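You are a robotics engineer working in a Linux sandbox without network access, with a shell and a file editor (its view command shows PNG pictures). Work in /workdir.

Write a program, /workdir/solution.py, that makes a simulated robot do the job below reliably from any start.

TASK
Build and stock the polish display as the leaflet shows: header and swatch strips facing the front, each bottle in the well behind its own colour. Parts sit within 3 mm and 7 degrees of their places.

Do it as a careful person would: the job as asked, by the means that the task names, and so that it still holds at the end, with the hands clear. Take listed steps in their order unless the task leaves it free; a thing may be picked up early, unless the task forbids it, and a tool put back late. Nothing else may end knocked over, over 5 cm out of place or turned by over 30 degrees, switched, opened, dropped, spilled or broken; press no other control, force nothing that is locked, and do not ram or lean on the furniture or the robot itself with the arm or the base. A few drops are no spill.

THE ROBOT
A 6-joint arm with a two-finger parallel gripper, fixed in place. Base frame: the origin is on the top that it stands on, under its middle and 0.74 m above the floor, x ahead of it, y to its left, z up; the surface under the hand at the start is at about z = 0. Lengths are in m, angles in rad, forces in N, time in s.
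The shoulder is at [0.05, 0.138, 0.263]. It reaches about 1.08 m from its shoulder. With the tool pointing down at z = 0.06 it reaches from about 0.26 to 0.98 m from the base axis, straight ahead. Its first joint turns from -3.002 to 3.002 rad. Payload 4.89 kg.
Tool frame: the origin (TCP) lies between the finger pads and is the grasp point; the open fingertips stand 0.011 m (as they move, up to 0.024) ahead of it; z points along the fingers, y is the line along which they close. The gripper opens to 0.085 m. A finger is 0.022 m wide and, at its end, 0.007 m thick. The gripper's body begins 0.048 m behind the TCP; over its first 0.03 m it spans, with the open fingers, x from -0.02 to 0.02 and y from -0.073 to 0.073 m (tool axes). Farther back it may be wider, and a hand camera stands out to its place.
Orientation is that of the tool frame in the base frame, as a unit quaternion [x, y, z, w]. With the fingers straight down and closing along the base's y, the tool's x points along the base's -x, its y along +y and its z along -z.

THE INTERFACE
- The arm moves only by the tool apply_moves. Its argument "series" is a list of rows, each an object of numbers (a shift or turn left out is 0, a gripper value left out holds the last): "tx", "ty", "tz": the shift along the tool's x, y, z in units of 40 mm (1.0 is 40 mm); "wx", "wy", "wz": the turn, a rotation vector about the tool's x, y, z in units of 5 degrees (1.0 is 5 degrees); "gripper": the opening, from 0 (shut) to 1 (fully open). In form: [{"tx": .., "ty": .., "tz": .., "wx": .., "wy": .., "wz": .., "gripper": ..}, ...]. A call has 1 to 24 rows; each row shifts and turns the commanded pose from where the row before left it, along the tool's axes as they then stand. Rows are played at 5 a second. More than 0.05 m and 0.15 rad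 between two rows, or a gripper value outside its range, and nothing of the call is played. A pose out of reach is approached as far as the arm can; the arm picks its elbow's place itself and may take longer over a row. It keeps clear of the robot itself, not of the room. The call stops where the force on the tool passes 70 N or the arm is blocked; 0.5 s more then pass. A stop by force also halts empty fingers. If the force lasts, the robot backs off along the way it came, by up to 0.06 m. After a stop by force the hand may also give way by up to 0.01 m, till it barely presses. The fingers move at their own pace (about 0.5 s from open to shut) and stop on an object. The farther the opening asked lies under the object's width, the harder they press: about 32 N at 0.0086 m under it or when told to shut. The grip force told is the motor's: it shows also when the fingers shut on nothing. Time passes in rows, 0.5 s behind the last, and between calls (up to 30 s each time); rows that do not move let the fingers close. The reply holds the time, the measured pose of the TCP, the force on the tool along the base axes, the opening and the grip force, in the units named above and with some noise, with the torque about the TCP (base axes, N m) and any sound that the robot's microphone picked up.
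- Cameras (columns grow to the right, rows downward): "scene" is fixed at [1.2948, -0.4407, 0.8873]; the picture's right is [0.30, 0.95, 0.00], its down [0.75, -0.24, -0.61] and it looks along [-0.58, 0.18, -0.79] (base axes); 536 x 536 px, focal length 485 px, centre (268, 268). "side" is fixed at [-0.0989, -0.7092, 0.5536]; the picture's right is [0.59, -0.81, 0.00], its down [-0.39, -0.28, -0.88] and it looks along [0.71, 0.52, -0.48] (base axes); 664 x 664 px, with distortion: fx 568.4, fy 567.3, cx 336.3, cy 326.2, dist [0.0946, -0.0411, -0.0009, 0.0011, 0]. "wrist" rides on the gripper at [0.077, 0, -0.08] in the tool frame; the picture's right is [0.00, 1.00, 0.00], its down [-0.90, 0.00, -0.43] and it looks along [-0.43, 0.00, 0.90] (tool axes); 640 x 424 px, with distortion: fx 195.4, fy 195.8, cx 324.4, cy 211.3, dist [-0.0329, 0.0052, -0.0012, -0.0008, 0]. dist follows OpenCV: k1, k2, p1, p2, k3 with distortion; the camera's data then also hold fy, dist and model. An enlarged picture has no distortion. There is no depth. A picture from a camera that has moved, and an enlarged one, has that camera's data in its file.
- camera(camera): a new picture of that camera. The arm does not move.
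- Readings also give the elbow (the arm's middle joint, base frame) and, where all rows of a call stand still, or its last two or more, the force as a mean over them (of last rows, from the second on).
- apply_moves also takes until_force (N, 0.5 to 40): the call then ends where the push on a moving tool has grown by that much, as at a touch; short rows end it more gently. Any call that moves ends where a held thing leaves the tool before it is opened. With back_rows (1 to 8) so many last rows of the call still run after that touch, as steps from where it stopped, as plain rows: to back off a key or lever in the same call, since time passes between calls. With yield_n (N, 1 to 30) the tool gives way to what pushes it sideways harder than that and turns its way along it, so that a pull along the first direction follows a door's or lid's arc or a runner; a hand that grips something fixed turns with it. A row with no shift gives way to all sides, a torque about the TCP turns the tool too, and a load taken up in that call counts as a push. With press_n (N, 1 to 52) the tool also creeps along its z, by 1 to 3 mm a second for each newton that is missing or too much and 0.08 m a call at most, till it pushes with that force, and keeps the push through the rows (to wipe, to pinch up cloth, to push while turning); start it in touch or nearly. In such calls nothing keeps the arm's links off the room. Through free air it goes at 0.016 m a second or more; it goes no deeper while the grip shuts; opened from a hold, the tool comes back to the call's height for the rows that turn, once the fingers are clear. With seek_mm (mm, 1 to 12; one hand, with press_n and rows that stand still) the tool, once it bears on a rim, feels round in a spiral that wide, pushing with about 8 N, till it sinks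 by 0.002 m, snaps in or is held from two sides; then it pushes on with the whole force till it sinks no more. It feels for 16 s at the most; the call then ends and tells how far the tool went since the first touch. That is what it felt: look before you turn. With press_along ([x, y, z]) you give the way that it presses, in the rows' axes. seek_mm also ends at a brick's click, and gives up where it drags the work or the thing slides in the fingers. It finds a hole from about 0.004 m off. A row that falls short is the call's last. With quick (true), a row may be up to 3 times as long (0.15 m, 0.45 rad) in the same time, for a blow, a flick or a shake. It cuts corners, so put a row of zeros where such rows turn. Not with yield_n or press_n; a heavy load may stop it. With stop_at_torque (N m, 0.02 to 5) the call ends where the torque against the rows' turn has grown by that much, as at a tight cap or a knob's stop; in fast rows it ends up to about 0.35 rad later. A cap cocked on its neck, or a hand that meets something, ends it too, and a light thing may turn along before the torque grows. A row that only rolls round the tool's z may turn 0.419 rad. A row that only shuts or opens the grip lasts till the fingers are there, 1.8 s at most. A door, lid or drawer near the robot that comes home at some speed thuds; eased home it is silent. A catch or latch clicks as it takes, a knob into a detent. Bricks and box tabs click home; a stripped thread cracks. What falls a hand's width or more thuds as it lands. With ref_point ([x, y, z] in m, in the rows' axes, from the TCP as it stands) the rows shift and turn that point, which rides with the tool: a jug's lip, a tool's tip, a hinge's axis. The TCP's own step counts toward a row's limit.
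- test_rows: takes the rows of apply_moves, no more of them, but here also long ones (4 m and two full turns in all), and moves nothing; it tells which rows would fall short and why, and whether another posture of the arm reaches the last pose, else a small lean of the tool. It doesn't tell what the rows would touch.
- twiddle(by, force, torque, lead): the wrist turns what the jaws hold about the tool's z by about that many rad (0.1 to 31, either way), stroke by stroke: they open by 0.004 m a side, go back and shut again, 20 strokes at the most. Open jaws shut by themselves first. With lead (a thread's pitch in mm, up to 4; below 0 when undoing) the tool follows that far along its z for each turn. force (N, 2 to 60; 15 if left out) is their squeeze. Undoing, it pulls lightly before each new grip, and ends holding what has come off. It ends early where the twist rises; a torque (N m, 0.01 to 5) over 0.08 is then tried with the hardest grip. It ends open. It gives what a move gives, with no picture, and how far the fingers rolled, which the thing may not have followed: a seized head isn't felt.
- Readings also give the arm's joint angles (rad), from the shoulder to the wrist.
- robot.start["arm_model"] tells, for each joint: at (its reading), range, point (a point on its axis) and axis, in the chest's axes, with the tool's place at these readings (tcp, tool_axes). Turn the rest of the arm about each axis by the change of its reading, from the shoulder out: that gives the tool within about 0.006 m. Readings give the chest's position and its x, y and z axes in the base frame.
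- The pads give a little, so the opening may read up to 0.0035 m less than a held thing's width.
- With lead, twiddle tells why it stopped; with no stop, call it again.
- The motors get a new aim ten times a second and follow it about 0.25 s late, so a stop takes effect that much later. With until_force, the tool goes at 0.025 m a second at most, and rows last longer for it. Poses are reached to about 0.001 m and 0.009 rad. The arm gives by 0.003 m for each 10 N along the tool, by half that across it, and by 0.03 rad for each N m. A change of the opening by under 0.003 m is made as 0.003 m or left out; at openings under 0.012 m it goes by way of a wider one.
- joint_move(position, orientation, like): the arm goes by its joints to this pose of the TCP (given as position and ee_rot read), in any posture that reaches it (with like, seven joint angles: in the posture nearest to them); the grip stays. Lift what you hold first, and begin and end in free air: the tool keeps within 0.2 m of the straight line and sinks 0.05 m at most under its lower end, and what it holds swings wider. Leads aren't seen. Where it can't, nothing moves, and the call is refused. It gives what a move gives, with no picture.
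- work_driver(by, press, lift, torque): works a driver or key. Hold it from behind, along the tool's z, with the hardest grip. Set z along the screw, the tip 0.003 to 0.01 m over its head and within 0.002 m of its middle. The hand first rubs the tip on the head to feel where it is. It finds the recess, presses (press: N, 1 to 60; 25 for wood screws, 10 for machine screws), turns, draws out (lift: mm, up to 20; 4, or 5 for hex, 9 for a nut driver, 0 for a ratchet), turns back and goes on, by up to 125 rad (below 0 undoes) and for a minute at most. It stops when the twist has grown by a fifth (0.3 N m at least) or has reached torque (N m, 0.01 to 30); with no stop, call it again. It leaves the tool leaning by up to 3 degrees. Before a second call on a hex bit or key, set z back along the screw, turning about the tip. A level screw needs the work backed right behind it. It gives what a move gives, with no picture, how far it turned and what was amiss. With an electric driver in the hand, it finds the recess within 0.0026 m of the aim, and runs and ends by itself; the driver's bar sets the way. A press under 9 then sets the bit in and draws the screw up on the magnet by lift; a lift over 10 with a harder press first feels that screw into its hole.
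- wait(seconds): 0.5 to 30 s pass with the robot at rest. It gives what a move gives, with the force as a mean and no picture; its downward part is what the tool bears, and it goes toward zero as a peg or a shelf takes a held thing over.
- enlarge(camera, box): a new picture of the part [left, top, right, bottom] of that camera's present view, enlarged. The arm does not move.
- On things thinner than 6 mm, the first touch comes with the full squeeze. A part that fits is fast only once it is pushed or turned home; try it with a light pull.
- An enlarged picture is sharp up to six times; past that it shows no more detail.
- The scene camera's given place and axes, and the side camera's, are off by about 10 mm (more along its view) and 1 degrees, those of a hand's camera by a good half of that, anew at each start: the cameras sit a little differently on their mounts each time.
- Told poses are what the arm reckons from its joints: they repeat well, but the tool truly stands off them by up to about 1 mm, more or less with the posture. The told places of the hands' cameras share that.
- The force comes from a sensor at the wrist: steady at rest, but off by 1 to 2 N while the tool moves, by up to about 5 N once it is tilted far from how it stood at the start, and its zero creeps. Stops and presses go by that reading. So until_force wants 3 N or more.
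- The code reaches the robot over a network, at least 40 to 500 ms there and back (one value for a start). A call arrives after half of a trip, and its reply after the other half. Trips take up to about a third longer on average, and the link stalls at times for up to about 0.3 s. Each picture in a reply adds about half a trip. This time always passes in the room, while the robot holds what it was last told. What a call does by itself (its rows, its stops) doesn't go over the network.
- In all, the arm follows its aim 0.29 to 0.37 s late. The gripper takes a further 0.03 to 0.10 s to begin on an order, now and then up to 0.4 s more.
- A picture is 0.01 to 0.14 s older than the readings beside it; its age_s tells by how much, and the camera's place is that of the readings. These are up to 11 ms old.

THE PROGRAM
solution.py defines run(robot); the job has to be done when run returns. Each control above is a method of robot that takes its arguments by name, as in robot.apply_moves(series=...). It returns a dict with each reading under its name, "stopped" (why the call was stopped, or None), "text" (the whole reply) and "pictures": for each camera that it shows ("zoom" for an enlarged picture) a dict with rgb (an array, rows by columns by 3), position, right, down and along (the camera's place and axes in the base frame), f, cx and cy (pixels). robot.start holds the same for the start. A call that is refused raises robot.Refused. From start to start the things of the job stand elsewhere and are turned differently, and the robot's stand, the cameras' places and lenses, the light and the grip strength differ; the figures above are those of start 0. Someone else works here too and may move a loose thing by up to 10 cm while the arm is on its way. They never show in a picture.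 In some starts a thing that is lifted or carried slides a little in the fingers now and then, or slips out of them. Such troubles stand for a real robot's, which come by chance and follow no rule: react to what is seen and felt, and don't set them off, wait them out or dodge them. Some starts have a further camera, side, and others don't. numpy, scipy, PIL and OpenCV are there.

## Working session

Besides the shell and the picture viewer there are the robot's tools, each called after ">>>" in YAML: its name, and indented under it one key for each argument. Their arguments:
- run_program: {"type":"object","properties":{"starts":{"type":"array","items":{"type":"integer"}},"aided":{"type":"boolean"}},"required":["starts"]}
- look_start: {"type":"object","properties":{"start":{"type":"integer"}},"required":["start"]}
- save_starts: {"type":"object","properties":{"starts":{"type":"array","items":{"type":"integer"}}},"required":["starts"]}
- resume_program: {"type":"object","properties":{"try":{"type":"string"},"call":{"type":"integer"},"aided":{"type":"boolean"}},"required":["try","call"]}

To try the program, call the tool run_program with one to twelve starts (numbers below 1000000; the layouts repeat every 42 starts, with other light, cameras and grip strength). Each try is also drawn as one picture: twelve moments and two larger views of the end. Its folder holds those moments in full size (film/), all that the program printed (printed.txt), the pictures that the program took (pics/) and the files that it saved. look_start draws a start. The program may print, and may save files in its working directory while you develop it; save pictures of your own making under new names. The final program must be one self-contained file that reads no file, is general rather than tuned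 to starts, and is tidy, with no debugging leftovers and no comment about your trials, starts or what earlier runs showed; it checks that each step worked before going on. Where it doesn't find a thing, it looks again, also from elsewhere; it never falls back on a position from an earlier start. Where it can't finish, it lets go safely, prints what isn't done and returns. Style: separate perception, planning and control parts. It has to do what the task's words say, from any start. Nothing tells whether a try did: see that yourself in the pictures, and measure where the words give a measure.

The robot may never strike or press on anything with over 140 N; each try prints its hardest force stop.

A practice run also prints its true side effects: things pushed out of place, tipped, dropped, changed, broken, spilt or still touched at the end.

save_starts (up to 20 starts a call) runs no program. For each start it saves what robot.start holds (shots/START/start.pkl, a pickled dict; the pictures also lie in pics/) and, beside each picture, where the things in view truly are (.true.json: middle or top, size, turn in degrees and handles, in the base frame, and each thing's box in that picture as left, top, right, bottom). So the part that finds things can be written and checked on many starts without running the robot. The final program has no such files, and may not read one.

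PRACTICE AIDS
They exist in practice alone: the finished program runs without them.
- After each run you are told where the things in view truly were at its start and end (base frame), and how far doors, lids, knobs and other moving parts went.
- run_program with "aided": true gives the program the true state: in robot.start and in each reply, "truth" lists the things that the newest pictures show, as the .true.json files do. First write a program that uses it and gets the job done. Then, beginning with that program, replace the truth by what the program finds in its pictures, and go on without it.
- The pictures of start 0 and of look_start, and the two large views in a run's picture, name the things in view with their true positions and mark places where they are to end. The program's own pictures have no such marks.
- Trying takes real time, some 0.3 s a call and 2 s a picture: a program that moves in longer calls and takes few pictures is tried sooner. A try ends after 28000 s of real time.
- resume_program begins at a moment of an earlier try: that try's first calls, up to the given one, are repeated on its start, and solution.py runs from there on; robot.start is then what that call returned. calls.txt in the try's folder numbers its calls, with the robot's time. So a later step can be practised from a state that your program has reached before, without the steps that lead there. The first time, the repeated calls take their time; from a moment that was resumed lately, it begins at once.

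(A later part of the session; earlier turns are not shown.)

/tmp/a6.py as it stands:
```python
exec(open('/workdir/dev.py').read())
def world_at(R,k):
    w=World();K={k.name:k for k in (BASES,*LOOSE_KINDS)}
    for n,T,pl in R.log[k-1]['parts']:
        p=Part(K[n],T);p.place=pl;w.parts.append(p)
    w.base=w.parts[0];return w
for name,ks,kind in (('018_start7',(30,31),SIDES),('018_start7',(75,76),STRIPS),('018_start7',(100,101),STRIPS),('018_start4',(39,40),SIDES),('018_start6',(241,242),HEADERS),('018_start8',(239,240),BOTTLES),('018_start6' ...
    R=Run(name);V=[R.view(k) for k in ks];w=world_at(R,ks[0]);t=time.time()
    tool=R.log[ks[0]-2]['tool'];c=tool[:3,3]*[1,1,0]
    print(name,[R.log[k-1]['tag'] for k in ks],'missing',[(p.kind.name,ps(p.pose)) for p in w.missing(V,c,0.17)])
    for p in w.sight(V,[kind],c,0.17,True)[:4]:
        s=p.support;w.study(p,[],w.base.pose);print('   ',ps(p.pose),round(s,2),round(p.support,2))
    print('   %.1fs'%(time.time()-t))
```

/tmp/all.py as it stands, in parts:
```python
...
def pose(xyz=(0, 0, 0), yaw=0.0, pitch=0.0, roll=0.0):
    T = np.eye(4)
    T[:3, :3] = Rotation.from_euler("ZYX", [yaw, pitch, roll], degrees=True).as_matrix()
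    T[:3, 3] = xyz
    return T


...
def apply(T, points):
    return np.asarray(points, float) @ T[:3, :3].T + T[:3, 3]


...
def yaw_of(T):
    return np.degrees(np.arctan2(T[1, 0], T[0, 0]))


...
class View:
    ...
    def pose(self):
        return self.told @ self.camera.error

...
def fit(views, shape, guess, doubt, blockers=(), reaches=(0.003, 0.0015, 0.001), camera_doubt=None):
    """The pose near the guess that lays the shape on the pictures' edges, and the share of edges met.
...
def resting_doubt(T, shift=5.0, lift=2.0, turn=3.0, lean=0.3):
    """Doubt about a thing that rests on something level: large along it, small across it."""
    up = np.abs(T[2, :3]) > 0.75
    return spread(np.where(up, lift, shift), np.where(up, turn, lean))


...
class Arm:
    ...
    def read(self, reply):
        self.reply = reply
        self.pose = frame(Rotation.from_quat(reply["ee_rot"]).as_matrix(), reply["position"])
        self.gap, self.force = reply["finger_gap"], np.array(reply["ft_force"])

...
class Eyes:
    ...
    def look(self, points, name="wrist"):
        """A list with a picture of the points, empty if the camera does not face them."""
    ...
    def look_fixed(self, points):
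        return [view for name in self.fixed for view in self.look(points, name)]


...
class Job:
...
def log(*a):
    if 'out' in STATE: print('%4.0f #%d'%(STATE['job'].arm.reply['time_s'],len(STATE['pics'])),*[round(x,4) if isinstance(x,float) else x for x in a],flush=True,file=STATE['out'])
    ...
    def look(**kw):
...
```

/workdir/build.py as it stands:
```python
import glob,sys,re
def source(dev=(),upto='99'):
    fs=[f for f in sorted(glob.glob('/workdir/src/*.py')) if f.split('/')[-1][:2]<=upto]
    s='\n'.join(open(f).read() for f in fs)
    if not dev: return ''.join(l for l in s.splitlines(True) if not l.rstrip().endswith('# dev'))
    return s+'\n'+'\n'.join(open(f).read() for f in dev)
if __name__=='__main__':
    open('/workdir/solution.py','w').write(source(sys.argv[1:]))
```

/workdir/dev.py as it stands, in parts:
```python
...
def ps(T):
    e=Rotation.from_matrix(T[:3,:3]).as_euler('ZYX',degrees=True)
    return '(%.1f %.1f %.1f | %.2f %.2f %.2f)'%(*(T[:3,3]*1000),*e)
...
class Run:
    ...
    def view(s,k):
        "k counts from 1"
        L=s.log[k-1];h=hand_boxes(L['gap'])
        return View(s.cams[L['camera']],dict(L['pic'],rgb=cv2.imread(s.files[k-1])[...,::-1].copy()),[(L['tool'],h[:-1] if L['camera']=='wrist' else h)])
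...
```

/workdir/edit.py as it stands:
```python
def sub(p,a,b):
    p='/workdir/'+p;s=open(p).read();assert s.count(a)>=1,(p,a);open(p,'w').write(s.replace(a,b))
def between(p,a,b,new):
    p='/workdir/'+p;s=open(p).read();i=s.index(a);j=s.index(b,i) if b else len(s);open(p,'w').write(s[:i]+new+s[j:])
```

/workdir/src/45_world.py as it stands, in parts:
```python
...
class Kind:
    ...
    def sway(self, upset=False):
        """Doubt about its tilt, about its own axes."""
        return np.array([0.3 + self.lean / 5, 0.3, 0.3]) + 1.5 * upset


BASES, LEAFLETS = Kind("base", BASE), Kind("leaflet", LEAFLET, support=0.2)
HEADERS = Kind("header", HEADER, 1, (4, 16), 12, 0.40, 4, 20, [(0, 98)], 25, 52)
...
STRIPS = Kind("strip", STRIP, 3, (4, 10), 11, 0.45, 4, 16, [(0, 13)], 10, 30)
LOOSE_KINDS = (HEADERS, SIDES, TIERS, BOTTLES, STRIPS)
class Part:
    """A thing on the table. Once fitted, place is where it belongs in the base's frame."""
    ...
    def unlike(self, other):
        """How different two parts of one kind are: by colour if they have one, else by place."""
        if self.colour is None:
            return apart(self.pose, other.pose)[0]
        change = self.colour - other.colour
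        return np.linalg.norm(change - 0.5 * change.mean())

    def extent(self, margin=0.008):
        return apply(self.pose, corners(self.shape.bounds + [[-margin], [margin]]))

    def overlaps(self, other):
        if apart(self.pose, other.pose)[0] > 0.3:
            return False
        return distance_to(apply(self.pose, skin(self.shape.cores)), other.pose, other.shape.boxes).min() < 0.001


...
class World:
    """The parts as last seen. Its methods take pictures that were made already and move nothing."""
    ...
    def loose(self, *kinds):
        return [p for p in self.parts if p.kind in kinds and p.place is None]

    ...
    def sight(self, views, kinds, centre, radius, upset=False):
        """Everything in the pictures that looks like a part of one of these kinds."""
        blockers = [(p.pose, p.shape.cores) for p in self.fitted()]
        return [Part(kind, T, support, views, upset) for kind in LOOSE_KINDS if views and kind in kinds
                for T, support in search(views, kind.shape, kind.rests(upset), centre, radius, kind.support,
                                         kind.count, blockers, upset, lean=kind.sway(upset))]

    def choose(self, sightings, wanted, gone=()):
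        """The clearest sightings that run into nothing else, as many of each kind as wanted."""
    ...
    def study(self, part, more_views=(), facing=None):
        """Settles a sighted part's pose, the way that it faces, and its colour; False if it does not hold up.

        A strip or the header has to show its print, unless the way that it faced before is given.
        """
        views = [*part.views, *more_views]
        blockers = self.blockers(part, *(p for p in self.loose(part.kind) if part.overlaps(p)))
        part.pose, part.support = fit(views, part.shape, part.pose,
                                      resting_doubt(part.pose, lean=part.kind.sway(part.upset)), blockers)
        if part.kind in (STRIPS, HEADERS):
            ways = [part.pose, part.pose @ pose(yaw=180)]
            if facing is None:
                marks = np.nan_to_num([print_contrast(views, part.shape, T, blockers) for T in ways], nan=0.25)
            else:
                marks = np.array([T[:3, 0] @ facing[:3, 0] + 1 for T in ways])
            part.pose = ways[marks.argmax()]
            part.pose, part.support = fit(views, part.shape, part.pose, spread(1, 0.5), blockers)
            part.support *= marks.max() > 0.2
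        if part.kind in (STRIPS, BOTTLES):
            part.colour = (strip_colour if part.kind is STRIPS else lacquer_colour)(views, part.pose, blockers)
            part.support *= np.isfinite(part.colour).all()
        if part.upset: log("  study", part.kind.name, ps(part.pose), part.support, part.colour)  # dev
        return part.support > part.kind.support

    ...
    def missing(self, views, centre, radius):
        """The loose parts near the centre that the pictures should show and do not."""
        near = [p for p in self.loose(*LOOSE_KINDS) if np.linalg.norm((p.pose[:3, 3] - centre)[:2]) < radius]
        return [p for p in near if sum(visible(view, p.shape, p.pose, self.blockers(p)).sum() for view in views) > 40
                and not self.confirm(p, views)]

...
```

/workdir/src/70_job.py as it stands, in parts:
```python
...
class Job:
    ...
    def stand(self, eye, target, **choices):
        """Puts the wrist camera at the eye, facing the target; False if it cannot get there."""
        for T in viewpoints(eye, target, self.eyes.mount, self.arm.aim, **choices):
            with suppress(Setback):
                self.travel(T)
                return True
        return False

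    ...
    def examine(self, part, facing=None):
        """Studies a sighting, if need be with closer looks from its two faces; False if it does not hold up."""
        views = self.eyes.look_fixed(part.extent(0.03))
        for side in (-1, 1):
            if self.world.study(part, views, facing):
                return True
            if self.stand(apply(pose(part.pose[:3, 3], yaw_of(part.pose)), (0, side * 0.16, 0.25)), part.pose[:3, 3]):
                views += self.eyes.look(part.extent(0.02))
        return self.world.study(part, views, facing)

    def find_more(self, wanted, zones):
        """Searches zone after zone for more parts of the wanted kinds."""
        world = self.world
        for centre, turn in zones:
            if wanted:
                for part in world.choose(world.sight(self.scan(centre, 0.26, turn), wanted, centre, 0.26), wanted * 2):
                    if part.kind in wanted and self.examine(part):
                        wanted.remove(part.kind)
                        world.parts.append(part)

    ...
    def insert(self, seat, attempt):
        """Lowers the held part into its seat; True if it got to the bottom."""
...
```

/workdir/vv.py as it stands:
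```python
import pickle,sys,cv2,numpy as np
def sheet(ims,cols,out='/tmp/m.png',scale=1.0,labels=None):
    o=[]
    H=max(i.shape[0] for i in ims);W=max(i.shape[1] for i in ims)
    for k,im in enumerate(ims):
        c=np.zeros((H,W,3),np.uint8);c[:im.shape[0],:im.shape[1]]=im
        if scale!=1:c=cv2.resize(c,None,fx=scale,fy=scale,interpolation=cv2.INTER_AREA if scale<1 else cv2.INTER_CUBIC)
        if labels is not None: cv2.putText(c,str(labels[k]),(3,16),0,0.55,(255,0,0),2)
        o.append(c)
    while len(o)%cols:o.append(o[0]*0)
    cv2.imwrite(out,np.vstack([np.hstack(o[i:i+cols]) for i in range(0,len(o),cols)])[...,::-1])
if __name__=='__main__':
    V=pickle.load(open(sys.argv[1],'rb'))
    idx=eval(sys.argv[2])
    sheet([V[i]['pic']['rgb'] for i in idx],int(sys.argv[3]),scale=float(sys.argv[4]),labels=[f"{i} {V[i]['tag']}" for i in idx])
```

```bash
cd /workdir && grep -nE "LOST|SETBACK|TRUTH|found again|zone|study" runs/018_start*/log.txt | cut -c1-210; python /tmp/a6.py
```

```text
runs/018_start1/log.txt:1: 111 #28   study header (935.0 -208.7 4.7 | -3.6 -0.1 0.4) [0.25 0.82] 0.6469 None
runs/018_start1/log.txt:2: 111 #28   study strip (575.5 -445.3 3.7 | 4.3 0.1 -2.3) [0.45 0.06] 0.752 [-1.08 -1.22 -1.71]
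runs/018_start1/log.txt:3: 111 #28   study strip (577.9 -479.9 3.5 | 4.4 0.0 -3.8) [0.25 0.05] 0.0 [nan nan nan]
runs/018_start1/log.txt:4: 111 #28   study strip (573.4 -410.7 3.5 | 4.4 0.0 -0.7) [0.71 0.09] 0.7139 [-0.93 -0.97 -1.1 ]
runs/018_start1/log.txt:5: 111 #28   study strip (575.4 -443.7 3.9 | 4.3 -0.1 2.3) [0.97 0.06] 0.6506 [-0.9  -1.08 -1.68]
runs/018_start1/log.txt:6: 111 #28   study strip (578.1 -478.2 3.8 | 4.4 -0.1 0.6) [1.17 0.05] 0.5925 [-0.6  -0.58 -0.55]
runs/018_start1/log.txt:7: 111 #28   study strip (572.9 -409.3 4.2 | 4.4 -0.0 3.7) [1.03 0.09] 0.6141 [-0.71 -0.76 -0.9 ]
runs/018_start1/log.txt:8: 111 #28   study strip (571.5 -342.5 -3.2 | -0.8 -0.0 -0.2) [0.45 0.1 ] 0.0 [nan nan nan]
runs/018_start1/log.txt:9: 111 #28   study header (935.0 -208.6 4.7 | -3.6 -0.2 0.4) [0.64 0.25] 0.5371 None
runs/018_start1/log.txt:10: 111 #28   study strip (944.4 -501.2 5.1 | -168.8 -0.7 2.8) [0.04 0.25] 0.0 [nan nan nan]
runs/018_start1/log.txt:11: 111 #28   study strip (922.9 -400.8 4.2 | 176.5 0.0 0.5) [0.1  0.25] 0.0 [nan nan nan]
runs/018_start1/log.txt:12: 111 #28   study strip (908.3 -459.0 5.0 | 11.7 -0.0 0.5) [0.25 0.05] 0.0 [nan nan nan]
runs/018_start1/log.txt:48: 175 #38   LOST at (977.3 -318.1 142.0 | -3.5 0.1 -0.1) from (978.3 -317.8 4.2 | -3.5 -0.3 0.1) 0.0 stopped in row 5: the held thing left the tool; the commanded pose is now the measu
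runs/018_start1/log.txt:49: 178 #38 SETBACK right side it is not in the fingers (972.7 -317.4 288.7 | -3.5 -20.1 -180.0) 0.0221
runs/018_start1/log.txt:50: 186 #40 zone [ 0.98 -0.32  0.14] [('side', 0.57)]
runs/018_start1/log.txt:51: 186 #42   found again (978.7 -318.0 4.3 | -4.1 -0.2 -0.0) 0.51 None None
runs/018_start1/log.txt:250:1013 #231 SETBACK header it does not sit right (566.1 -174.5 268.0 | -0.9 -25.5 -179.8) 0.0201
runs/018_start2/log.txt:1: 131 #28   study header (954.2 -163.6 3.2 | 5.0 -0.1 -0.4) [0.51 0.25] 0.4975 None
runs/018_start2/log.txt:2: 131 #28   study strip (655.5 -389.1 3.8 | 1.2 0.0 -2.7) [0.25 0.04] 0.0 [nan nan nan]
runs/018_start2/log.txt:3: 131 #28   study strip (656.1 -419.7 3.4 | 1.3 -0.0 5.2) [0.25 0.03] 0.0 [nan nan nan]
runs/018_start2/log.txt:4: 131 #28   study strip (654.6 -354.5 3.2 | 1.3 -0.0 -1.0) [0.38 0.07] 0.5636 [-0.82 -0.87 -0.99]
runs/018_start2/log.txt:5: 131 #28   study strip (655.6 -389.3 3.5 | 1.2 -0.1 -3.4) [0.98 0.04] 0.6232 [-0.94 -1.11 -1.7 ]
runs/018_start2/log.txt:6: 131 #28   study strip (655.6 -418.2 4.1 | 1.3 -0.0 9.2) [1.19 0.03] 0.651 [-0.6  -0.58 -0.55]
runs/018_start2/log.txt:7: 131 #28   study strip (655.5 -282.0 -3.9 | 1.9 -0.1 -1.0) [0.22 1.09] 0.0 [nan nan nan]
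runs/018_start2/log.txt:8: 131 #28   study strip (654.9 -354.7 3.6 | 1.3 -0.1 -1.7) [1.02 0.07] 0.6502 [-0.76 -0.81 -0.94]
runs/018_start2/log.txt:9: 131 #28   study header (954.0 -163.6 3.9 | 5.0 -0.0 -0.3) [0.48 0.25] 0.4991 None
runs/018_start2/log.txt:10: 131 #28   study strip (977.6 -434.8 4.6 | -175.0 0.0 -5.2) [0.25 0.06] 0.0 [nan nan nan]
runs/018_start2/log.txt:11: 131 #28   study strip (990.8 -385.6 10.7 | 5.0 -0.0 6.6) [0.25 0.05] 0.3038 [-0.53 -0.51 -0.48]
runs/018_start2/log.txt:12: 131 #28   study strip (963.3 -356.6 5.6 | -174.9 0.0 -8.9) [0.01 0.25] 0.0 [nan nan nan]
runs/018_start2/log.txt:235:1131 #222 SETBACK header it does not sit right (641.3 -113.5 263.6 | 1.9 -24.8 -179.9) 0.02
runs/018_start33/log.txt:1: 105 #28   study header (981.2 -218.1 3.8 | -2.4 0.0 -0.4) [0.25 0.48] 0.628 None
runs/018_start33/log.txt:2: 105 #28   study strip (641.5 -443.2 4.4 | 1.4 0.0 -1.5) [0.67 0.06] 0.7237 [-0.94 -1.11 -1.59]
runs/018_start33/log.txt:3: 105 #28   study strip (640.3 -408.8 4.1 | 1.4 -0.0 -0.3) [0.72 0.16] 0.6941 [-0.74 -0.8  -0.93]
runs/018_start33/log.txt:4: 105 #28   study strip (641.9 -477.9 4.1 | 1.4 -0.1 -3.3) [0.25 0.04] 0.0 [nan nan nan]
runs/018_start33/log.txt:5: 105 #28   study strip (641.3 -442.4 4.7 | 1.4 -0.1 1.2) [0.86 0.06] 0.6361 [-0.88 -1.05 -1.64]
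runs/018_start33/log.txt:6: 105 #28   study strip (640.5 -408.2 4.6 | 1.5 -0.1 1.7) [0.94 0.15] 0.6534 [-0.71 -0.76 -0.9 ]
runs/018_start33/log.txt:7: 105 #28   study strip (642.2 -476.4 4.4 | 1.4 -0.1 0.8) [1.09 0.05] 0.65 [-0.6  -0.57 -0.53]
runs/018_start33/log.txt:8: 105 #28   study strip (940.3 -411.0 5.3 | 177.7 0.0 -4.0) [0.25 0.02] 0.0 [nan nan nan]
runs/018_start33/log.txt:9: 105 #28   study header (981.4 -218.1 4.1 | -2.5 -0.1 -0.5) [0.45 0.25] 0.5201 None
runs/018_start33/log.txt:10: 105 #28   study strip (999.5 -444.3 5.8 | -2.5 -0.0 2.6) [0.25 0.04] 0.0 [nan nan nan]
runs/018_start33/log.txt:11: 105 #28   study strip (967.0 -411.6 5.6 | 177.6 -0.0 -5.8) [0.01 0.25] 0.0 [nan nan nan]
runs/018_start33/log.txt:78: 294 #65   LOST at (641.1 -409.5 34.2 | 1.5 -0.1 1.6) from (640.4 -408.1 4.6 | 1.4 -0.1 1.7) 0.0 stopped in row 4: the held thing left the tool; the commanded pose is now the measure
runs/018_start33/log.txt:79: 297 #65 SETBACK bottom strip it is not in the fingers (635.8 -410.4 123.4 | 1.2 -10.1 -178.4) 0.016
runs/018_start33/log.txt:80: 304 #67 zone [ 0.64 -0.41  0.03] [('strip', 0.73), ('strip', 0.69), ('strip', 0.63), ('strip', 0.6), ('strip', 0.46)]
runs/018_start33/log.txt:81: 304 #69   study strip (640.3 -408.4 4.3 | 1.5 -0.1 2.8) [0.04 0.95] 0.606 [-0.68 -0.73 -0.86]
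runs/018_start33/log.txt:82: 304 #69   found again (640.3 -408.4 4.3 | 1.5 -0.1 2.8) 0.61 [-0.68 -0.73 -0.86] [-0.71 -0.76 -0.9 ]
runs/018_start33/log.txt:104: 400 #88   LOST at (643.8 -439.0 129.4 | 5.9 -0.2 1.3) from (641.1 -442.6 4.6 | 1.4 -0.1 1.2) 0.0 stopped in row 7: the held thing left the tool; the commanded pose is now the measu
runs/018_start33/log.txt:105: 403 #88 SETBACK top strip it is not in the fingers (637.8 -440.0 218.6 | 5.6 -10.2 -178.8) 0.016
runs/018_start33/log.txt:106: 410 #90 zone [ 0.64 -0.44  0.13] [('strip', 0.73), ('strip', 0.6), ('strip', 0.49)]
runs/018_start33/log.txt:107: 410 #92   study strip (640.7 -442.6 4.5 | 1.4 -0.1 1.0) [1.04 0.09] 0.6376 [-0.63 -0.82 -1.47]
runs/018_start33/log.txt:108: 410 #92   found again (640.7 -442.6 4.5 | 1.4 -0.1 1.0) 0.64 [-0.63 -0.82 -1.47] [-0.88 -1.05 -1.64]
runs/018_start4/log.txt:1: 112 #28   study header (967.8 -167.8 3.5 | -2.6 0.0 -0.3) [0.25 0.66] 0.6943 None
runs/018_start4/log.txt:2: 112 #28   study strip (612.0 -383.3 3.6 | -7.8 0.1 -2.1) [0.67 0.11] 0.743 [-0.97 -1.12 -1.53]
runs/018_start4/log.txt:3: 112 #28   study strip (607.2 -417.6 3.3 | -7.7 -0.0 -3.5) [0.25 0.09] 0.0 [nan nan nan]
runs/018_start4/log.txt:4: 112 #28   study strip (616.6 -349.0 3.4 | -7.7 0.0 -0.5) [0.73 0.09] 0.7045 [-0.77 -0.81 -0.91]
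runs/018_start4/log.txt:5: 112 #28   study strip (612.0 -383.4 3.3 | -7.8 0.1 -1.9) [0.99 0.11] 0.7291 [-0.77 -0.94 -1.57]
runs/018_start4/log.txt:6: 112 #28   study strip (607.2 -417.7 3.2 | -7.7 -0.0 -3.4) [1.21 0.1 ] 0.7027 [-0.49 -0.45 -0.44]
runs/018_start4/log.txt:7: 112 #28   study strip (616.8 -348.9 3.5 | -7.7 -0.0 0.0) [1.07 0.09] 0.7178 [-0.58 -0.61 -0.82]
runs/018_start4/log.txt:8: 112 #28   study header (967.9 -167.6 3.8 | -2.6 -0.1 -0.1) [0.7  0.25] 0.6042 None
runs/018_start4/log.txt:9: 112 #28   study strip (955.1 -442.1 3.2 | 177.4 -0.0 -0.4) [0.07 0.25] 0.0 [nan nan nan]
runs/018_start4/log.txt:10: 112 #28   study strip (923.2 -349.7 3.4 | 172.8 -0.1 2.4) [0.06 0.25] 0.0 [nan nan nan]
runs/018_start4/log.txt:11: 112 #28   study strip (933.6 -391.5 7.5 | -2.7 -0.0 6.8) [0.25 0.03] 0.0 [nan nan nan]
runs/018_start4/log.txt:47: 175 #38   LOST at (1012.8 -275.1 33.5 | -2.6 -0.1 -0.0) from (1012.7 -276.0 3.3 | -2.7 -0.1 -0.1) 0.0 stopped in row 4: the held thing left the tool; the commanded pose is now the me
runs/018_start4/log.txt:48: 178 #38 SETBACK right side it is not in the fingers (1006.4 -274.8 180.5 | -2.6 -25.0 180.0) 0.022
runs/018_start4/log.txt:49: 182 #38     TRUTH tilt stepped side [1.012, -0.287, 0.06] -3.0 12
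runs/018_start4/log.txt:50: 186 #40 zone [ 1.01 -0.28  0.03] [('side', 0.48)]
runs/018_start4/log.txt:51: 186 #42   found again (1012.7 -273.3 4.3 | -2.5 -0.2 13.1) 0.56 None None
runs/018_start5/log.txt:1: 111 #28   study header (956.5 -111.2 5.3 | -7.5 -0.1 0.3) [0.42 0.25] 0.6386 None
runs/018_start5/log.txt:2: 111 #28   study strip (640.0 -342.8 4.2 | -0.1 0.1 -1.8) [0.71 0.08] 0.7693 [-0.84 -0.99 -1.49]
runs/018_start5/log.txt:3: 111 #28   study strip (640.0 -308.5 4.1 | 0.0 0.0 -0.7) [0.77 0.05] 0.7213 [-0.63 -0.69 -0.83]
runs/018_start5/log.txt:4: 111 #28   study strip (640.3 -377.4 3.9 | 0.0 0.0 -3.1) [0.25 0.05] 0.0 [nan nan nan]
runs/018_start5/log.txt:5: 111 #28   study strip (640.0 -342.4 4.2 | -0.1 -0.1 -0.3) [0.99 0.08] 0.701 [-1.   -1.18 -1.82]
runs/018_start5/log.txt:6: 111 #28   study strip (640.1 -308.3 4.4 | 0.0 -0.1 -0.0) [1.08 0.05] 0.7043 [-0.79 -0.85 -0.99]
runs/018_start5/log.txt:7: 111 #28   study strip (640.2 -377.2 3.8 | 0.0 -0.1 -2.9) [1.2  0.05] 0.6122 [-0.74 -0.71 -0.69]
runs/018_start5/log.txt:8: 111 #28   study strip (627.2 -260.0 -2.9 | -1.5 -0.1 1.0) [0.41 0.05] 0.0 [nan nan nan]
runs/018_start5/log.txt:9: 111 #28   study header (956.6 -111.2 5.1 | -7.5 -0.1 0.3) [0.7  0.25] 0.5899 None
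runs/018_start5/log.txt:10: 111 #28   study strip (932.4 -398.8 4.6 | 178.6 -0.1 -0.3) [0.03 0.25] 0.0 [nan nan nan]
runs/018_start5/log.txt:11: 111 #28   study strip (931.4 -301.7 4.4 | 172.7 -0.0 -0.0) [0.1  0.25] 0.0 [nan nan nan]
runs/018_start5/log.txt:12: 111 #28   study strip (956.5 -343.1 5.7 | -1.4 -0.1 8.6) [0.25 0.04] 0.0 [nan nan nan]
runs/018_start5/log.txt:85: 298 #69   LOST at (626.0 -259.4 41.9 | -1.2 0.1 -0.4) from (640.1 -309.1 4.3 | 0.0 -0.1 0.4) 0.0 stopped in row 4: the held thing left the tool; the commanded pose is now the measure
runs/018_start5/log.txt:86: 301 #69 SETBACK bottom strip it is not in the fingers (621.4 -259.0 131.6 | -1.1 -9.6 179.6) 0.016
runs/018_start5/log.txt:87: 305 #69     TRUTH tilt cream swatch strip [0.627, -0.25, 0.022] -1.0 90
runs/018_start5/log.txt:88: 309 #71 zone [ 0.63 -0.26  0.04] [('strip', 0.78), ('strip', 0.75), ('strip', 0.49)]
runs/018_start5/log.txt:89: 321 #73 zone [ 0.63 -0.26  0.04] [('strip', 0.86), ('strip', 0.79), ('strip', 0.66), ('strip', 0.5), ('strip', 0.48)]
runs/018_start5/log.txt:90: 336 #75 zone [ 0.63 -0.3   0.  ] [('strip', 0.75), ('strip', 0.65), ('strip', 0.56), ('strip', 0.53), ('strip', 0.46), ('strip', 0.45)]
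runs/018_start5/log.txt:91: 336 #77   study strip (447.4 -228.0 1.9 | -97.3 0.2 -12.3) [0.25 0.16] 0.0 [nan nan nan]
runs/018_start5/log.txt:92: 348 #78   study strip (446.6 -229.1 1.5 | 82.5 -0.1 13.2) [0.05 0.12] 0.0 [-0.88 -0.86 -0.83]
runs/018_start5/log.txt:93: 352 #79   study strip (446.6 -228.7 1.6 | -97.5 0.2 -14.0) [0.07 0.07] 0.0 [-0.21 -0.21 -0.21]
runs/018_start5/log.txt:94: 352 #81   study strip (656.2 -280.2 6.6 | -1.0 0.4 4.1) [0.1  0.04] 0.0 [-1.16 -1.22 -1.19]
runs/018_start5/log.txt:95: 358 #82   study strip (656.1 -279.5 5.9 | -0.8 0.4 6.8) [0.15 0.04] 0.0 [-1.19 -1.25 -1.24]
runs/018_start5/log.txt:96: 362 #83   study strip (655.6 -279.5 6.0 | -1.0 0.3 7.5) [0.16 0.07] 0.0 [-1.15 -1.21 -1.18]
runs/018_start5/log.txt:97: 372 #85 zone [ 0.3  -0.27  0.  ] [('strip', 0.56), ('strip', 0.47), ('strip', 0.45)]
runs/018_start5/log.txt:98: 372 #87   study strip (432.3 -300.0 2.3 | -97.5 0.1 18.4) [0.25 0.06] 0.0 [nan nan nan]
runs/018_start5/log.txt:99: 383 #88   study strip (432.3 -300.6 2.2 | -97.6 0.1 19.2) [0.18 0.06] 0.0 [-0.79 -0.75 -0.72]
runs/018_start5/log.txt:100: 388 #89   study strip (432.2 -300.6 2.2 | -97.6 0.1 19.0) [0.18 0.1 ] 0.0 [-0.79 -0.75 -0.72]
runs/018_start5/log.txt:101: 388 #91   study strip (304.1 -395.5 9.0 | 172.4 0.0 -4.6) [0.03 0.03] 0.0 [-0.11 -0.11 -0.11]
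runs/018_start5/log.txt:102: 392 #92   study strip (303.0 -395.6 9.6 | -7.7 -0.1 9.2) [0.04 0.07] 0.0 [-0.64 -0.62 -0.59]
runs/018_start5/log.txt:103: 396 #93   study strip (301.4 -395.1 9.3 | -7.7 -0.2 10.0) [0.09 0.02] 0.0 [-0.64 -0.62 -0.59]
runs/018_start5/log.txt:104: 406 #95 zone [ 0.96 -0.28 -0.  ] [('strip', 0.51)]
runs/018_start5/log.txt:105: 419 #97 zone [ 0.63 -0.02 -0.  ] [('strip', 0.87), ('strip', 0.83), ('strip', 0.59), ('strip', 0.58), ('strip', 0.49), ('strip', 0.49), ('strip', 0.48)]
runs/018_start5/log.txt:106: 419 #99   study strip (450.6 -208.2 2.5 | -97.4 0.1 -9.2) [0.25 0.17] 0.0 [nan nan nan]
runs/018_start5/log.txt:107: 431 #100   study strip (450.3 -208.1 2.2 | 82.4 -0.1 9.5) [0.06 0.17] 0.0 [-0.76 -0.75 -0.72]
runs/018_start5/log.txt:108: 434 #101   study strip (450.1 -208.0 2.1 | 82.3 -0.1 9.9) [0.17 0.05] 0.0 [-0.76 -0.73 -0.7 ]
runs/018_start5/log.txt:109: 445 #103 zone [0.3  0.03 0.  ] [('strip', 0.51), ('strip', 0.49)]
runs/018_start5/log.txt:110: 445 #105   study strip (187.7 -192.8 5.1 | 82.4 -0.0 7.6) [0.35 0.25] 0.3574 [-0.54 -0.57 -0.56]
runs/018_start5/log.txt:111: 455 #106   study strip (187.8 -192.1 5.1 | 82.4 -0.1 7.5) [0.35 0.25] 0.3116 [-0.52 -0.53 -0.52]
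runs/018_start5/log.txt:112: 459 #107   study strip (187.5 -192.9 4.7 | 82.3 -0.1 7.7) [0.35 0.13] 0.2831 [-0.52 -0.52 -0.52]
runs/018_start5/log.txt:113: 459 #109   study strip (447.9 -185.3 2.5 | -97.4 0.1 13.7) [0.25 0.09] 0.0 [nan nan nan]
runs/018_start5/log.txt:114: 464 #110   study strip (448.5 -183.8 2.8 | -97.3 0.1 14.7) [0.1  0.07] 0.0 [-0.52 -0.5  -0.46]
runs/018_start5/log.txt:115: 468 #111   study strip (448.1 -183.6 3.0 | -97.4 0.3 14.0) [0.08 0.08] 0.0 [-0.53 -0.51 -0.47]
runs/018_start5/log.txt:116: 478 #113 zone [ 0.96  0.02 -0.  ] [('strip', 0.59), ('strip', 0.55), ('strip', 0.47)]
runs/018_start5/log.txt:117: 478 #115   study strip (858.5 217.7 4.0 | 179.9 0.2 -8.8) [0.25 0.22] 0.0 [nan nan nan]
runs/018_start5/log.txt:118: 489 #116   study strip (858.0 218.6 3.1 | -0.0 -0.1 9.4) [0.09 0.2 ] 0.2268 [-0.78 -0.92 -0.65]
runs/018_start5/log.txt:119: 492 #117   study strip (858.2 218.7 3.0 | 0.0 -0.1 9.6) [0.21 0.09] 0.2307 [-0.79 -0.92 -0.65]
runs/018_start5/log.txt:120: 492 #119   study strip (956.9 -101.2 1.0 | -7.4 0.0 3.8) [0.25 0.07] 0.0 [nan nan nan]
runs/018_start5/log.txt:121: 502 #120   study strip (956.8 -101.2 0.9 | -7.4 0.0 3.8) [0.25 0.07] 0.0 [nan nan nan]
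runs/018_start5/log.txt:122: 506 #121   study strip (956.2 -100.6 0.8 | -7.5 0.0 4.2) [0.25 0.16] 0.0 [nan nan nan]
runs/018_start6/log.txt:1: 113 #28   study header (941.9 -153.6 4.0 | 6.4 0.1 0.2) [0.25 0.47] 0.5965 None
runs/018_start6/log.txt:2: 113 #28   study strip (589.6 -393.8 3.1 | 1.2 0.1 -2.5) [0.25 0.06] 0.7325 [-0.9  -1.06 -1.49]
runs/018_start6/log.txt:3: 113 #28   study strip (588.7 -359.1 3.0 | 1.3 0.0 -0.7) [0.65 0.11] 0.6834 [-0.74 -0.79 -0.93]
runs/018_start6/log.txt:4: 113 #28   study strip (590.5 -428.6 2.7 | 1.2 0.1 -4.1) [0.25 0.06] 0.0 [nan nan nan]
runs/018_start6/log.txt:5: 113 #28   study strip (589.2 -393.6 3.8 | 1.2 -0.0 -1.9) [0.85 0.06] 0.6365 [-0.97 -1.12 -1.64]
runs/018_start6/log.txt:6: 113 #28   study strip (588.3 -359.1 3.8 | 1.2 -0.0 -0.6) [0.95 0.11] 0.6188 [-0.76 -0.81 -0.94]
runs/018_start6/log.txt:7: 113 #28   study strip (590.0 -428.0 3.6 | 1.2 -0.0 -2.8) [1.04 0.06] 0.623 [-0.66 -0.61 -0.6 ]
runs/018_start6/log.txt:8: 113 #28   study strip (643.3 -286.9 -3.3 | 175.3 0.3 -0.5) [0.19 0.06] 0.0 [nan nan nan]
runs/018_start6/log.txt:9: 113 #28   study header (941.7 -153.8 4.7 | 6.4 0.1 0.3) [0.64 0.25] 0.5495 None
runs/018_start6/log.txt:10: 113 #28   study strip (973.7 -433.0 4.3 | -173.7 0.0 1.6) [0.02 0.25] 0.0 [nan nan nan]
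runs/018_start6/log.txt:11: 113 #28   study strip (966.7 -352.1 10.1 | -173.7 0.0 1.1) [0.25 0.02] 0.4585 [-0.09 -0.08 -0.06]
runs/018_start6/log.txt:56: 205 #47 SETBACK middle tier it was moved (955.7 -326.4 75.2 | 6.4 -14.7 180.0) 0.0612
runs/018_start6/log.txt:57: 214 #49 zone [ 0.96 -0.33  0.02] [('tier', 0.54), ('tier', 0.52)]
runs/018_start6/log.txt:58: 214 #51   found again (968.1 -273.1 16.3 | 5.4 0.0 -0.2) 0.59 None None
runs/018_start6/log.txt:264:1108 #239 SETBACK header it does not go in (646.8 -116.3 262.0 | -4.7 -24.2 179.8) 0.004
runs/018_start6/log.txt:267:1132 #239     TRUTH tilt header panel [0.943, -0.166, 0.064] 6.0 12
runs/018_start6/log.txt:269:1132 #240 SETBACK header it was moved (932.5 -155.5 173.8 | 6.4 -20.6 -179.8) 0.02
runs/018_start6/log.txt:270:1140 #242 zone [ 0.94 -0.15  0.  ] [('header', 0.57)]
runs/018_start6/log.txt:271:1140 #244   study header (941.8 -152.4 4.9 | 6.3 -0.1 12.4) [0.01 0.51] 0.481 None
runs/018_start6/log.txt:272:1140 #244   found again (941.8 -152.4 4.9 | 6.3 -0.1 12.4) 0.48 None None
runs/018_start6/log.txt:309:1314 #265 SETBACK header it does not go in (650.1 -116.4 259.9 | -5.1 -20.7 179.8) 0.004
runs/018_start6/log.txt:347:1505 #286 SETBACK header it does not go in (644.9 -116.4 260.6 | -5.3 -32.0 179.9) 0.004
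runs/018_start7/log.txt:1: 112 #28   study header (984.0 -113.2 3.6 | 4.3 -0.1 0.5) [0.25 0.44] 0.5533 None
runs/018_start7/log.txt:2: 112 #28   study strip (690.5 -344.5 3.6 | -0.1 0.1 -2.1) [0.35 0.07] 0.6859 [-1.15 -1.33 -1.77]
runs/018_start7/log.txt:3: 112 #28   study strip (690.2 -374.4 3.4 | -0.1 -0.0 7.5) [0.25 0.06] 0.0 [nan nan nan]
runs/018_start7/log.txt:4: 112 #28   study strip (690.2 -309.9 3.3 | -0.0 0.0 -0.6) [0.6  0.11] 0.6382 [-0.98 -1.03 -1.17]
runs/018_start7/log.txt:5: 112 #28   study strip (690.4 -344.2 3.6 | -0.1 -0.0 -1.2) [0.93 0.07] 0.6114 [-0.94 -1.11 -1.7 ]
runs/018_start7/log.txt:6: 112 #28   study strip (690.3 -374.8 3.5 | -0.1 -0.0 6.9) [1.13 0.07] 0.5937 [-0.67 -0.63 -0.61]
runs/018_start7/log.txt:7: 112 #28   study strip (690.5 -309.6 3.7 | 0.0 -0.0 0.2) [0.97 0.11] 0.6086 [-0.77 -0.82 -0.96]
runs/018_start7/log.txt:8: 112 #28   study strip (706.0 -244.8 -5.8 | 8.5 0.1 0.6) [0.2  0.09] 0.0 [nan nan nan]
runs/018_start7/log.txt:9: 112 #28   study header (984.0 -113.6 4.0 | 4.3 -0.1 0.4) [0.51 0.25] 0.5101 None
runs/018_start7/log.txt:10: 112 #28   study strip (999.7 -309.1 4.3 | -175.7 -0.0 -4.2) [0.01 0.25] 0.0 [nan nan nan]
runs/018_start7/log.txt:11: 112 #28   study strip (966.6 -257.1 4.9 | 4.3 -0.0 7.2) [0.25 0.07] 0.0 [nan nan nan]
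runs/018_start7/log.txt:12: 112 #28   study strip (986.2 -348.1 4.6 | 4.3 -0.0 -4.2) [0.04 0.25] 0.0 [nan nan nan]
runs/018_start7/log.txt:39: 136 #29   LOST at (937.4 -171.3 34.2 | 4.0 -0.1 -0.3) from (937.6 -171.0 3.7 | 4.2 -0.1 -0.1) 0.0 stopped in row 4: the held thing left the tool; the commanded pose is now the measur
runs/018_start7/log.txt:40: 139 #29 SETBACK left side it is not in the fingers (939.6 -170.7 179.5 | 4.0 -5.0 179.7) 0.022
runs/018_start7/log.txt:41: 143 #29     TRUTH tilt stepped side [0.939, -0.171, 0.067] 4.0 5
runs/018_start7/log.txt:42: 148 #31 zone [ 0.94 -0.17  0.03] [('side', 0.53)]
runs/018_start7/log.txt:43: 160 #33 zone [ 0.94 -0.17  0.03] [('side', 0.54), ('side', 0.4)]
runs/018_start7/log.txt:44: 173 #37   found again (935.1 -171.3 9.7 | 4.1 4.6 0.0) 0.52 None None
runs/018_start7/log.txt:87: 352 #74   LOST at (705.2 -248.0 41.5 | 7.8 0.1 -0.0) from (690.3 -309.6 3.7 | -0.0 -0.0 -0.0) 0.0 stopped in row 4: the held thing left the tool; the commanded pose is now the measur
runs/018_start7/log.txt:88: 355 #74 SETBACK bottom strip it is not in the fingers (700.7 -248.4 131.4 | 7.8 -10.2 -179.9) 0.016
runs/018_start7/log.txt:89: 364 #76 zone [ 0.71 -0.25  0.04] [('strip', 0.69), ('strip', 0.65), ('strip', 0.53), ('strip', 0.51), ('strip', 0.47)]
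runs/018_start7/log.txt:90: 364 #78   study strip (693.7 -295.3 6.5 | 1.3 -0.2 11.7) [0.26 0.08] 0.327 [-0.64 -0.68 -0.83]
runs/018_start7/log.txt:91: 373 #79   study strip (693.0 -295.3 7.6 | 1.4 -0.2 10.8) [0.97 0.08] 0.314 [-0.68 -0.73 -0.87]
runs/018_start7/log.txt:92: 378 #80   study strip (693.0 -297.6 9.9 | 1.5 -0.1 0.8) [1.05 0.09] 0.6828 [-0.61 -0.66 -0.8 ]
runs/018_start7/log.txt:93: 378 #80   found again (693.0 -297.6 9.9 | 1.5 -0.1 0.8) 0.68 [-0.61 -0.66 -0.8 ] [-0.77 -0.82 -0.96]
runs/018_start7/log.txt:115: 451 #99 SETBACK top strip it was moved (686.0 -342.6 78.4 | 0.0 -10.4 178.7) 0.016
runs/018_start7/log.txt:116: 460 #101 zone [ 0.69 -0.34  0.  ] [('strip', 0.77), ('strip', 0.51), ('strip', 0.46)]
runs/018_start7/log.txt:117: 460 #103   study strip (691.6 -344.3 5.8 | -0.2 -0.1 11.5) [0.03 0.02] 0.0 [-0.96 -1.11 -1.57]
runs/018_start7/log.txt:118: 469 #104   study strip (691.4 -344.2 5.7 | -0.2 -0.1 12.2) [0.14 0.02] 0.0 [-0.93 -1.1  -1.61]
runs/018_start7/log.txt:119: 474 #105   study strip (691.4 -344.1 5.8 | -0.2 -0.1 12.6) [0.18 0.03] 0.0 [-0.94 -1.12 -1.61]
runs/018_start7/log.txt:120: 483 #107 zone [ 0.69 -0.34  0.  ] [('strip', 0.67), ('strip', 0.54), ('strip', 0.46)]
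runs/018_start7/log.txt:121: 483 #109   study strip (690.8 -354.1 1.5 | 179.7 0.1 7.5) [0.12 0.25] 0.0 [nan nan nan]
runs/018_start7/log.txt:122: 495 #110   study strip (690.9 -354.0 1.6 | 179.7 0.1 7.1) [0.25 0.09] 0.0 [nan nan nan]
runs/018_start7/log.txt:123: 499 #111   study strip (690.8 -353.9 1.6 | 179.7 0.1 7.1) [0.25 0.06] 0.0 [nan nan nan]
runs/018_start7/log.txt:124: 508 #113 zone [ 0.71 -0.29  0.  ] [('strip', 0.89), ('strip', 0.68), ('strip', 0.68), ('strip', 0.5), ('strip', 0.48)]
runs/018_start7/log.txt:125: 508 #115   study strip (864.1 -224.7 -0.0 | -85.9 -0.3 20.2) [0.36 0.15] 0.404 [-0.93 -0.91 -0.9 ]
runs/018_start7/log.txt:126: 522 #116   study strip (864.6 -226.9 0.1 | -85.9 -0.3 21.2) [0.33 0.15] 0.3797 [-1.15 -1.13 -1.11]
runs/018_start7/log.txt:127: 527 #117   study strip (864.6 -226.8 0.1 | -85.9 -0.3 21.3) [0.4  0.17] 0.3265 [-1.15 -1.13 -1.11]
runs/018_start7/log.txt:128: 527 #119   study strip (690.8 -346.1 1.7 | -0.2 -0.0 11.4) [0.03 0.27] 0.5132 [-1.2  -1.29 -1.56]
runs/018_start7/log.txt:129: 527 #119   found again (690.8 -346.1 1.7 | -0.2 -0.0 11.4) 0.51 [-1.2  -1.29 -1.56] [-0.94 -1.11 -1.7 ]
runs/018_start8/log.txt:1: 122 #28   study header (872.5 -100.0 3.9 | 7.9 -0.0 0.1) [0.25 0.39] 0.5996 None
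runs/018_start8/log.txt:2: 122 #28   study strip (602.8 -339.5 3.8 | -1.1 0.1 -1.4) [0.69 0.07] 0.7536 [-0.92 -1.1  -1.58]
runs/018_start8/log.txt:3: 122 #28   study strip (603.8 -304.9 3.6 | -1.0 0.1 -0.0) [0.77 0.13] 0.7022 [-0.7  -0.76 -0.89]
runs/018_start8/log.txt:4: 122 #28   study strip (602.0 -374.1 3.4 | -1.0 0.0 -3.1) [0.25 0.08] 0.0 [nan nan nan]
runs/018_start8/log.txt:5: 122 #28   study strip (602.8 -339.3 4.2 | -1.1 -0.0 -0.9) [0.98 0.07] 0.7118 [-0.93 -1.11 -1.73]
runs/018_start8/log.txt:6: 122 #28   study strip (603.5 -305.0 4.3 | -1.0 0.0 -0.1) [1.08 0.12] 0.6674 [-0.71 -0.77 -0.91]
runs/018_start8/log.txt:7: 122 #28   study strip (602.3 -374.2 3.8 | -1.1 -0.0 -3.5) [1.2  0.08] 0.5864 [-0.65 -0.63 -0.6 ]
runs/018_start8/log.txt:8: 122 #28   study strip (572.4 -256.1 -3.5 | -178.3 -0.2 0.4) [0.21 0.1 ] 0.0 [nan nan nan]
runs/018_start8/log.txt:9: 122 #28   study header (872.4 -100.1 4.3 | 7.9 0.0 0.1) [0.69 0.25] 0.5784 None
runs/018_start8/log.txt:10: 122 #28   study strip (910.2 -371.2 4.7 | -172.1 -0.0 -4.0) [0.1  0.25] 0.0 [nan nan nan]
runs/018_start8/log.txt:11: 122 #28   study strip (905.2 -295.7 5.1 | -172.1 0.0 1.7) [0.25 0.04] 0.0 [nan nan nan]
runs/018_start8/log.txt:164: 701 #153 SETBACK bottle 4 of the bottom row it does not go in (645.2 -230.9 172.9 | 91.8 -6.2 -179.6) 0.0168
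runs/018_start8/log.txt:253:1170 #238   LOST at (344.2 -198.2 32.8 | 135.3 -0.3 -0.2) from (343.7 -197.8 2.7 | 135.1 -0.3 0.0) 0.0 stopped in row 4: the held thing left the tool; the commanded pose is now the m
runs/018_start8/log.txt:254:1174 #238 SETBACK bottle 4 of the top row it is not in the fingers (347.5 -201.2 156.9 | 135.3 -10.5 179.8) 0.032
runs/018_start8/log.txt:255:1184 #240 zone [ 0.34 -0.2   0.03] [('bottle', 0.59), ('bottle', 0.58), ('bottle', 0.42), ('bottle', 0.38)]
runs/018_start8/log.txt:256:1184 #242   found again (346.1 -198.3 4.0 | -0.2 -0.0 -0.0) 0.61 [-1.45 -1.44 -1.41] [-1.5  -1.49 -1.46]
018_start7 ['scan', 'scan'] missing [('side', '(937.4 -171.3 34.2 | 4.01 -0.14 -0.29)')]
    (935.1 -171.7 9.6 | 4.15 4.81 -0.15) 0.56 0.56
    (1041.9 -217.0 4.0 | 4.26 -0.37 -0.36) 0.54 0.56
   4.3s
018_start7 ['scan', 'scan'] missing [('strip', '(705.2 -248.0 41.5 | 7.83 0.06 -0.01)')]
    (693.0 -292.1 10.7 | 1.48 -0.43 14.38) 0.69 0.0
    (691.1 -345.6 4.2 | -0.09 -0.09 -3.89) 0.69 0.0
    (691.0 -380.1 3.8 | -0.06 -0.13 -4.67) 0.66 0.0
   5.0s
018_start7 ['scan', 'scan'] missing [('strip', '(690.4 -344.2 3.6 | -0.07 -0.04 -1.16)')]
    (706.5 -247.0 12.3 | 8.50 -0.16 -3.50) 0.69 0.62
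    (690.9 -339.1 6.2 | -0.98 1.86 26.50) 0.53 0.0
    (676.0 -269.0 6.9 | 8.94 -2.92 -10.38) 0.49 0.27
   4.9s
018_start4 ['scan', 'scan'] missing [('side', '(1012.8 -275.1 33.5 | -2.59 -0.11 -0.01)')]
    (1012.3 -273.5 4.6 | -2.48 -0.03 13.02) 0.58 0.59
   4.1s
018_start6 ['scan', 'scan'] missing [('header', '(942.7 -153.5 4.2 | 6.42 -0.58 0.36)')]
    (942.0 -152.4 4.7 | 6.25 -0.15 12.33) 0.57 0.57
   3.4s
018_start8 ['scan', 'scan'] missing [('bottle', '(344.2 -198.2 32.8 | 135.25 -0.25 -0.15)')]
    (504.6 -229.8 8.0 | -25.78 -4.11 3.86) 0.69 0.69
    (346.2 -198.3 3.9 | -71.35 -0.05 0.11) 0.63 0.64
    (479.5 -99.1 5.0 | 152.90 2.43 -3.14) 0.39 0.5
    (443.5 -259.8 12.8 | -87.93 89.10 -96.97) 0.36 0.36
   5.3s
018_start6 ['scan', 'scan'] missing [('tier', '(960.6 -326.1 16.4 | 6.31 -0.03 -0.02)')]
    (969.4 -408.3 16.2 | 6.31 -0.01 0.98) 0.55 0.55
    (968.0 -273.1 16.3 | 5.42 0.09 -0.86) 0.52 0.52
   3.9s
```

```bash
cd /workdir && cat > /tmp/e1.py <<'EOF'
import sys;sys.path.insert(0,'/workdir')
from edit import *
between('src/45_world.py','''        views = [*part.views, *more_views]
''','''        if part.kind in (STRIPS, HEADERS):''','''        views = [*part.views, *more_views]
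        blockers = self.blockers(part, *(p for p in self.loose(part.kind) if part.overlaps(p)))
        top = pose(part.shape.bounds[1] * Z)
        rolls = range(-24, 25, 6) if part.upset and part.kind is STRIPS else (0,)
        fits = [fit(views, part.shape, T, resting_doubt(T, lean=part.kind.sway(part.upset)), blockers)
                for T in (part.pose @ top @ pose(roll=roll) @ inv(top) for roll in rolls)]
        part.pose, part.support = max(fits, key=lambda found: found[1])
''')
sub('src/45_world.py','part.support *= np.isfinite(part.colour).all()','part.support *= facing is not None or np.isfinite(part.colour).all()')
sub('src/45_world.py','if self.colour is None:\n            return apart','if self.colour is None or np.isnan(self.colour).any():\n            return apart')
between('src/70_job.py','''        """Studies a sighting, if need''','''    def find_more''','''        """Studies a sighting with closer looks from its two faces; False if it does not hold up."""
        views = self.eyes.look_fixed(part.extent(0.03))
        for side in (-1, 1):
            if self.stand(apply(pose(part.pose[:3, 3], yaw_of(part.pose)), (0, side * 0.16, 0.25)), part.pose[:3, 3]):
                views += self.eyes.look(part.extent(0.02))
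        return self.world.study(part, views, facing)

''')
EOF
python /tmp/e1.py; cat > /tmp/a7.py <<'EOF'
exec(open('/workdir/dev.py').read())
def world_at(R,k):
    w=World();K={k.name:k for k in (BASES,*LOOSE_KINDS)}
    for n,T,pl in R.log[k-1]['parts']:
        p=Part(K[n],T);p.place=pl;w.parts.append(p)
    w.base=w.parts[0];return w
for name,ks,more,kind in (('018_start7',(75,76),(77,78,79,80),STRIPS),('018_start7',(100,101),(102,103,104,105),STRIPS),('018_start33',(66,67),(68,69),STRIPS),('018_start33',(89,90),(91,92),STRIPS)):
    R=Run(name);V=[R.view(k) for k in ks];w=world_at(R,ks[0]);t=time.time()
    tool=R.log[ks[0]-2]['tool'];c=tool[:3,3]*[1,1,0]
    gone=w.missing(V,c,0.17)
    print(name,'missing',[(p.kind.name,ps(p.pose)) for p in gone])
    S=w.sight(V,[kind],c,0.17,True)
    print([(ps(p.pose),round(p.support,2)) for p in S])
    for p in w.choose(S,[kind]*2,gone):
        s=p.support;a=ps(p.pose);w.study(p,[R.view(k) for k in more],w.base.pose);print('   ',a,round(s,2),'->',ps(p.pose),round(p.support,2))
    print('   %.1fs'%(time.time()-t))
EOF
python /tmp/a7.py
```

```text
018_start7 missing [('strip', '(705.2 -248.0 41.5 | 7.83 0.06 -0.01)')]
[('(693.1 -292.1 10.7 | 1.48 -0.47 14.39)', 0.69), ('(691.2 -345.5 4.3 | -0.09 -0.11 -3.64)', 0.69), ('(691.0 -380.1 3.7 | -0.09 -0.07 -4.44)', 0.66)]
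    (693.1 -292.1 10.7 | 1.48 -0.47 14.39) 0.69 -> (693.0 -297.7 10.0 | 1.46 -0.08 0.43) 0.69
   6.1s
018_start7 missing [('strip', '(690.4 -344.2 3.6 | -0.07 -0.04 -1.16)')]
[('(706.5 -247.9 12.0 | -171.54 0.05 5.52)', 0.69), ('(691.1 -339.7 5.7 | -1.14 2.22 24.74)', 0.53), ('(676.5 -268.8 5.8 | -171.00 3.64 9.82)', 0.49)]
    (691.1 -339.7 5.7 | -1.14 2.22 24.74) 0.53 -> (691.0 -342.7 2.6 | -0.19 -0.05 19.60) 0.5
   6.2s
018_start33 missing [('strip', '(641.1 -409.5 34.2 | 1.52 -0.11 1.59)')]
[('(641.3 -443.4 3.8 | 1.39 0.09 -1.66)', 0.73), ('(642.0 -478.2 3.3 | 1.48 -0.10 -3.31)', 0.7), ('(640.4 -409.1 3.4 | 1.53 -0.12 0.90)', 0.69), ('(659.2 -375.3 6.5 | 0.18 -0.08 24.07)', 0.56), ('(667.0 -300.0 0.3 | -179.51 -0.25 4.46)', 0.49)]
    (640.4 -409.1 3.4 | 1.53 -0.12 0.90) 0.69 -> (640.3 -409.5 4.0 | -178.48 0.11 0.29) 0.58
    (659.2 -375.3 6.5 | 0.18 -0.08 24.07) 0.56 -> (658.7 -375.1 6.7 | -179.85 -0.29 -25.33) 0.4
   8.0s
018_start33 missing [('strip', '(643.8 -439.0 129.4 | 5.87 -0.17 1.32)')]
[('(640.5 -443.1 4.1 | 1.38 0.05 -0.55)', 0.73), ('(640.4 -477.3 4.2 | 1.40 -0.01 14.59)', 0.59), ('(639.5 -400.7 -6.7 | 2.20 -2.68 19.70)', 0.47), ('(655.5 -393.9 11.0 | -178.62 0.28 13.94)', 0.46), ('(664.8 -288.1 10.7 | 0.58 0.28 1.25)', 0.46)]
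    (640.5 -443.1 4.1 | 1.38 0.05 -0.55) 0.73 -> (640.6 -443.3 4.2 | -178.59 0.07 0.80) 0.61
    (640.4 -477.3 4.2 | 1.40 -0.01 14.59) 0.59 -> (640.6 -476.3 5.6 | -178.57 -0.11 -17.41) 0.42
   7.4s
```

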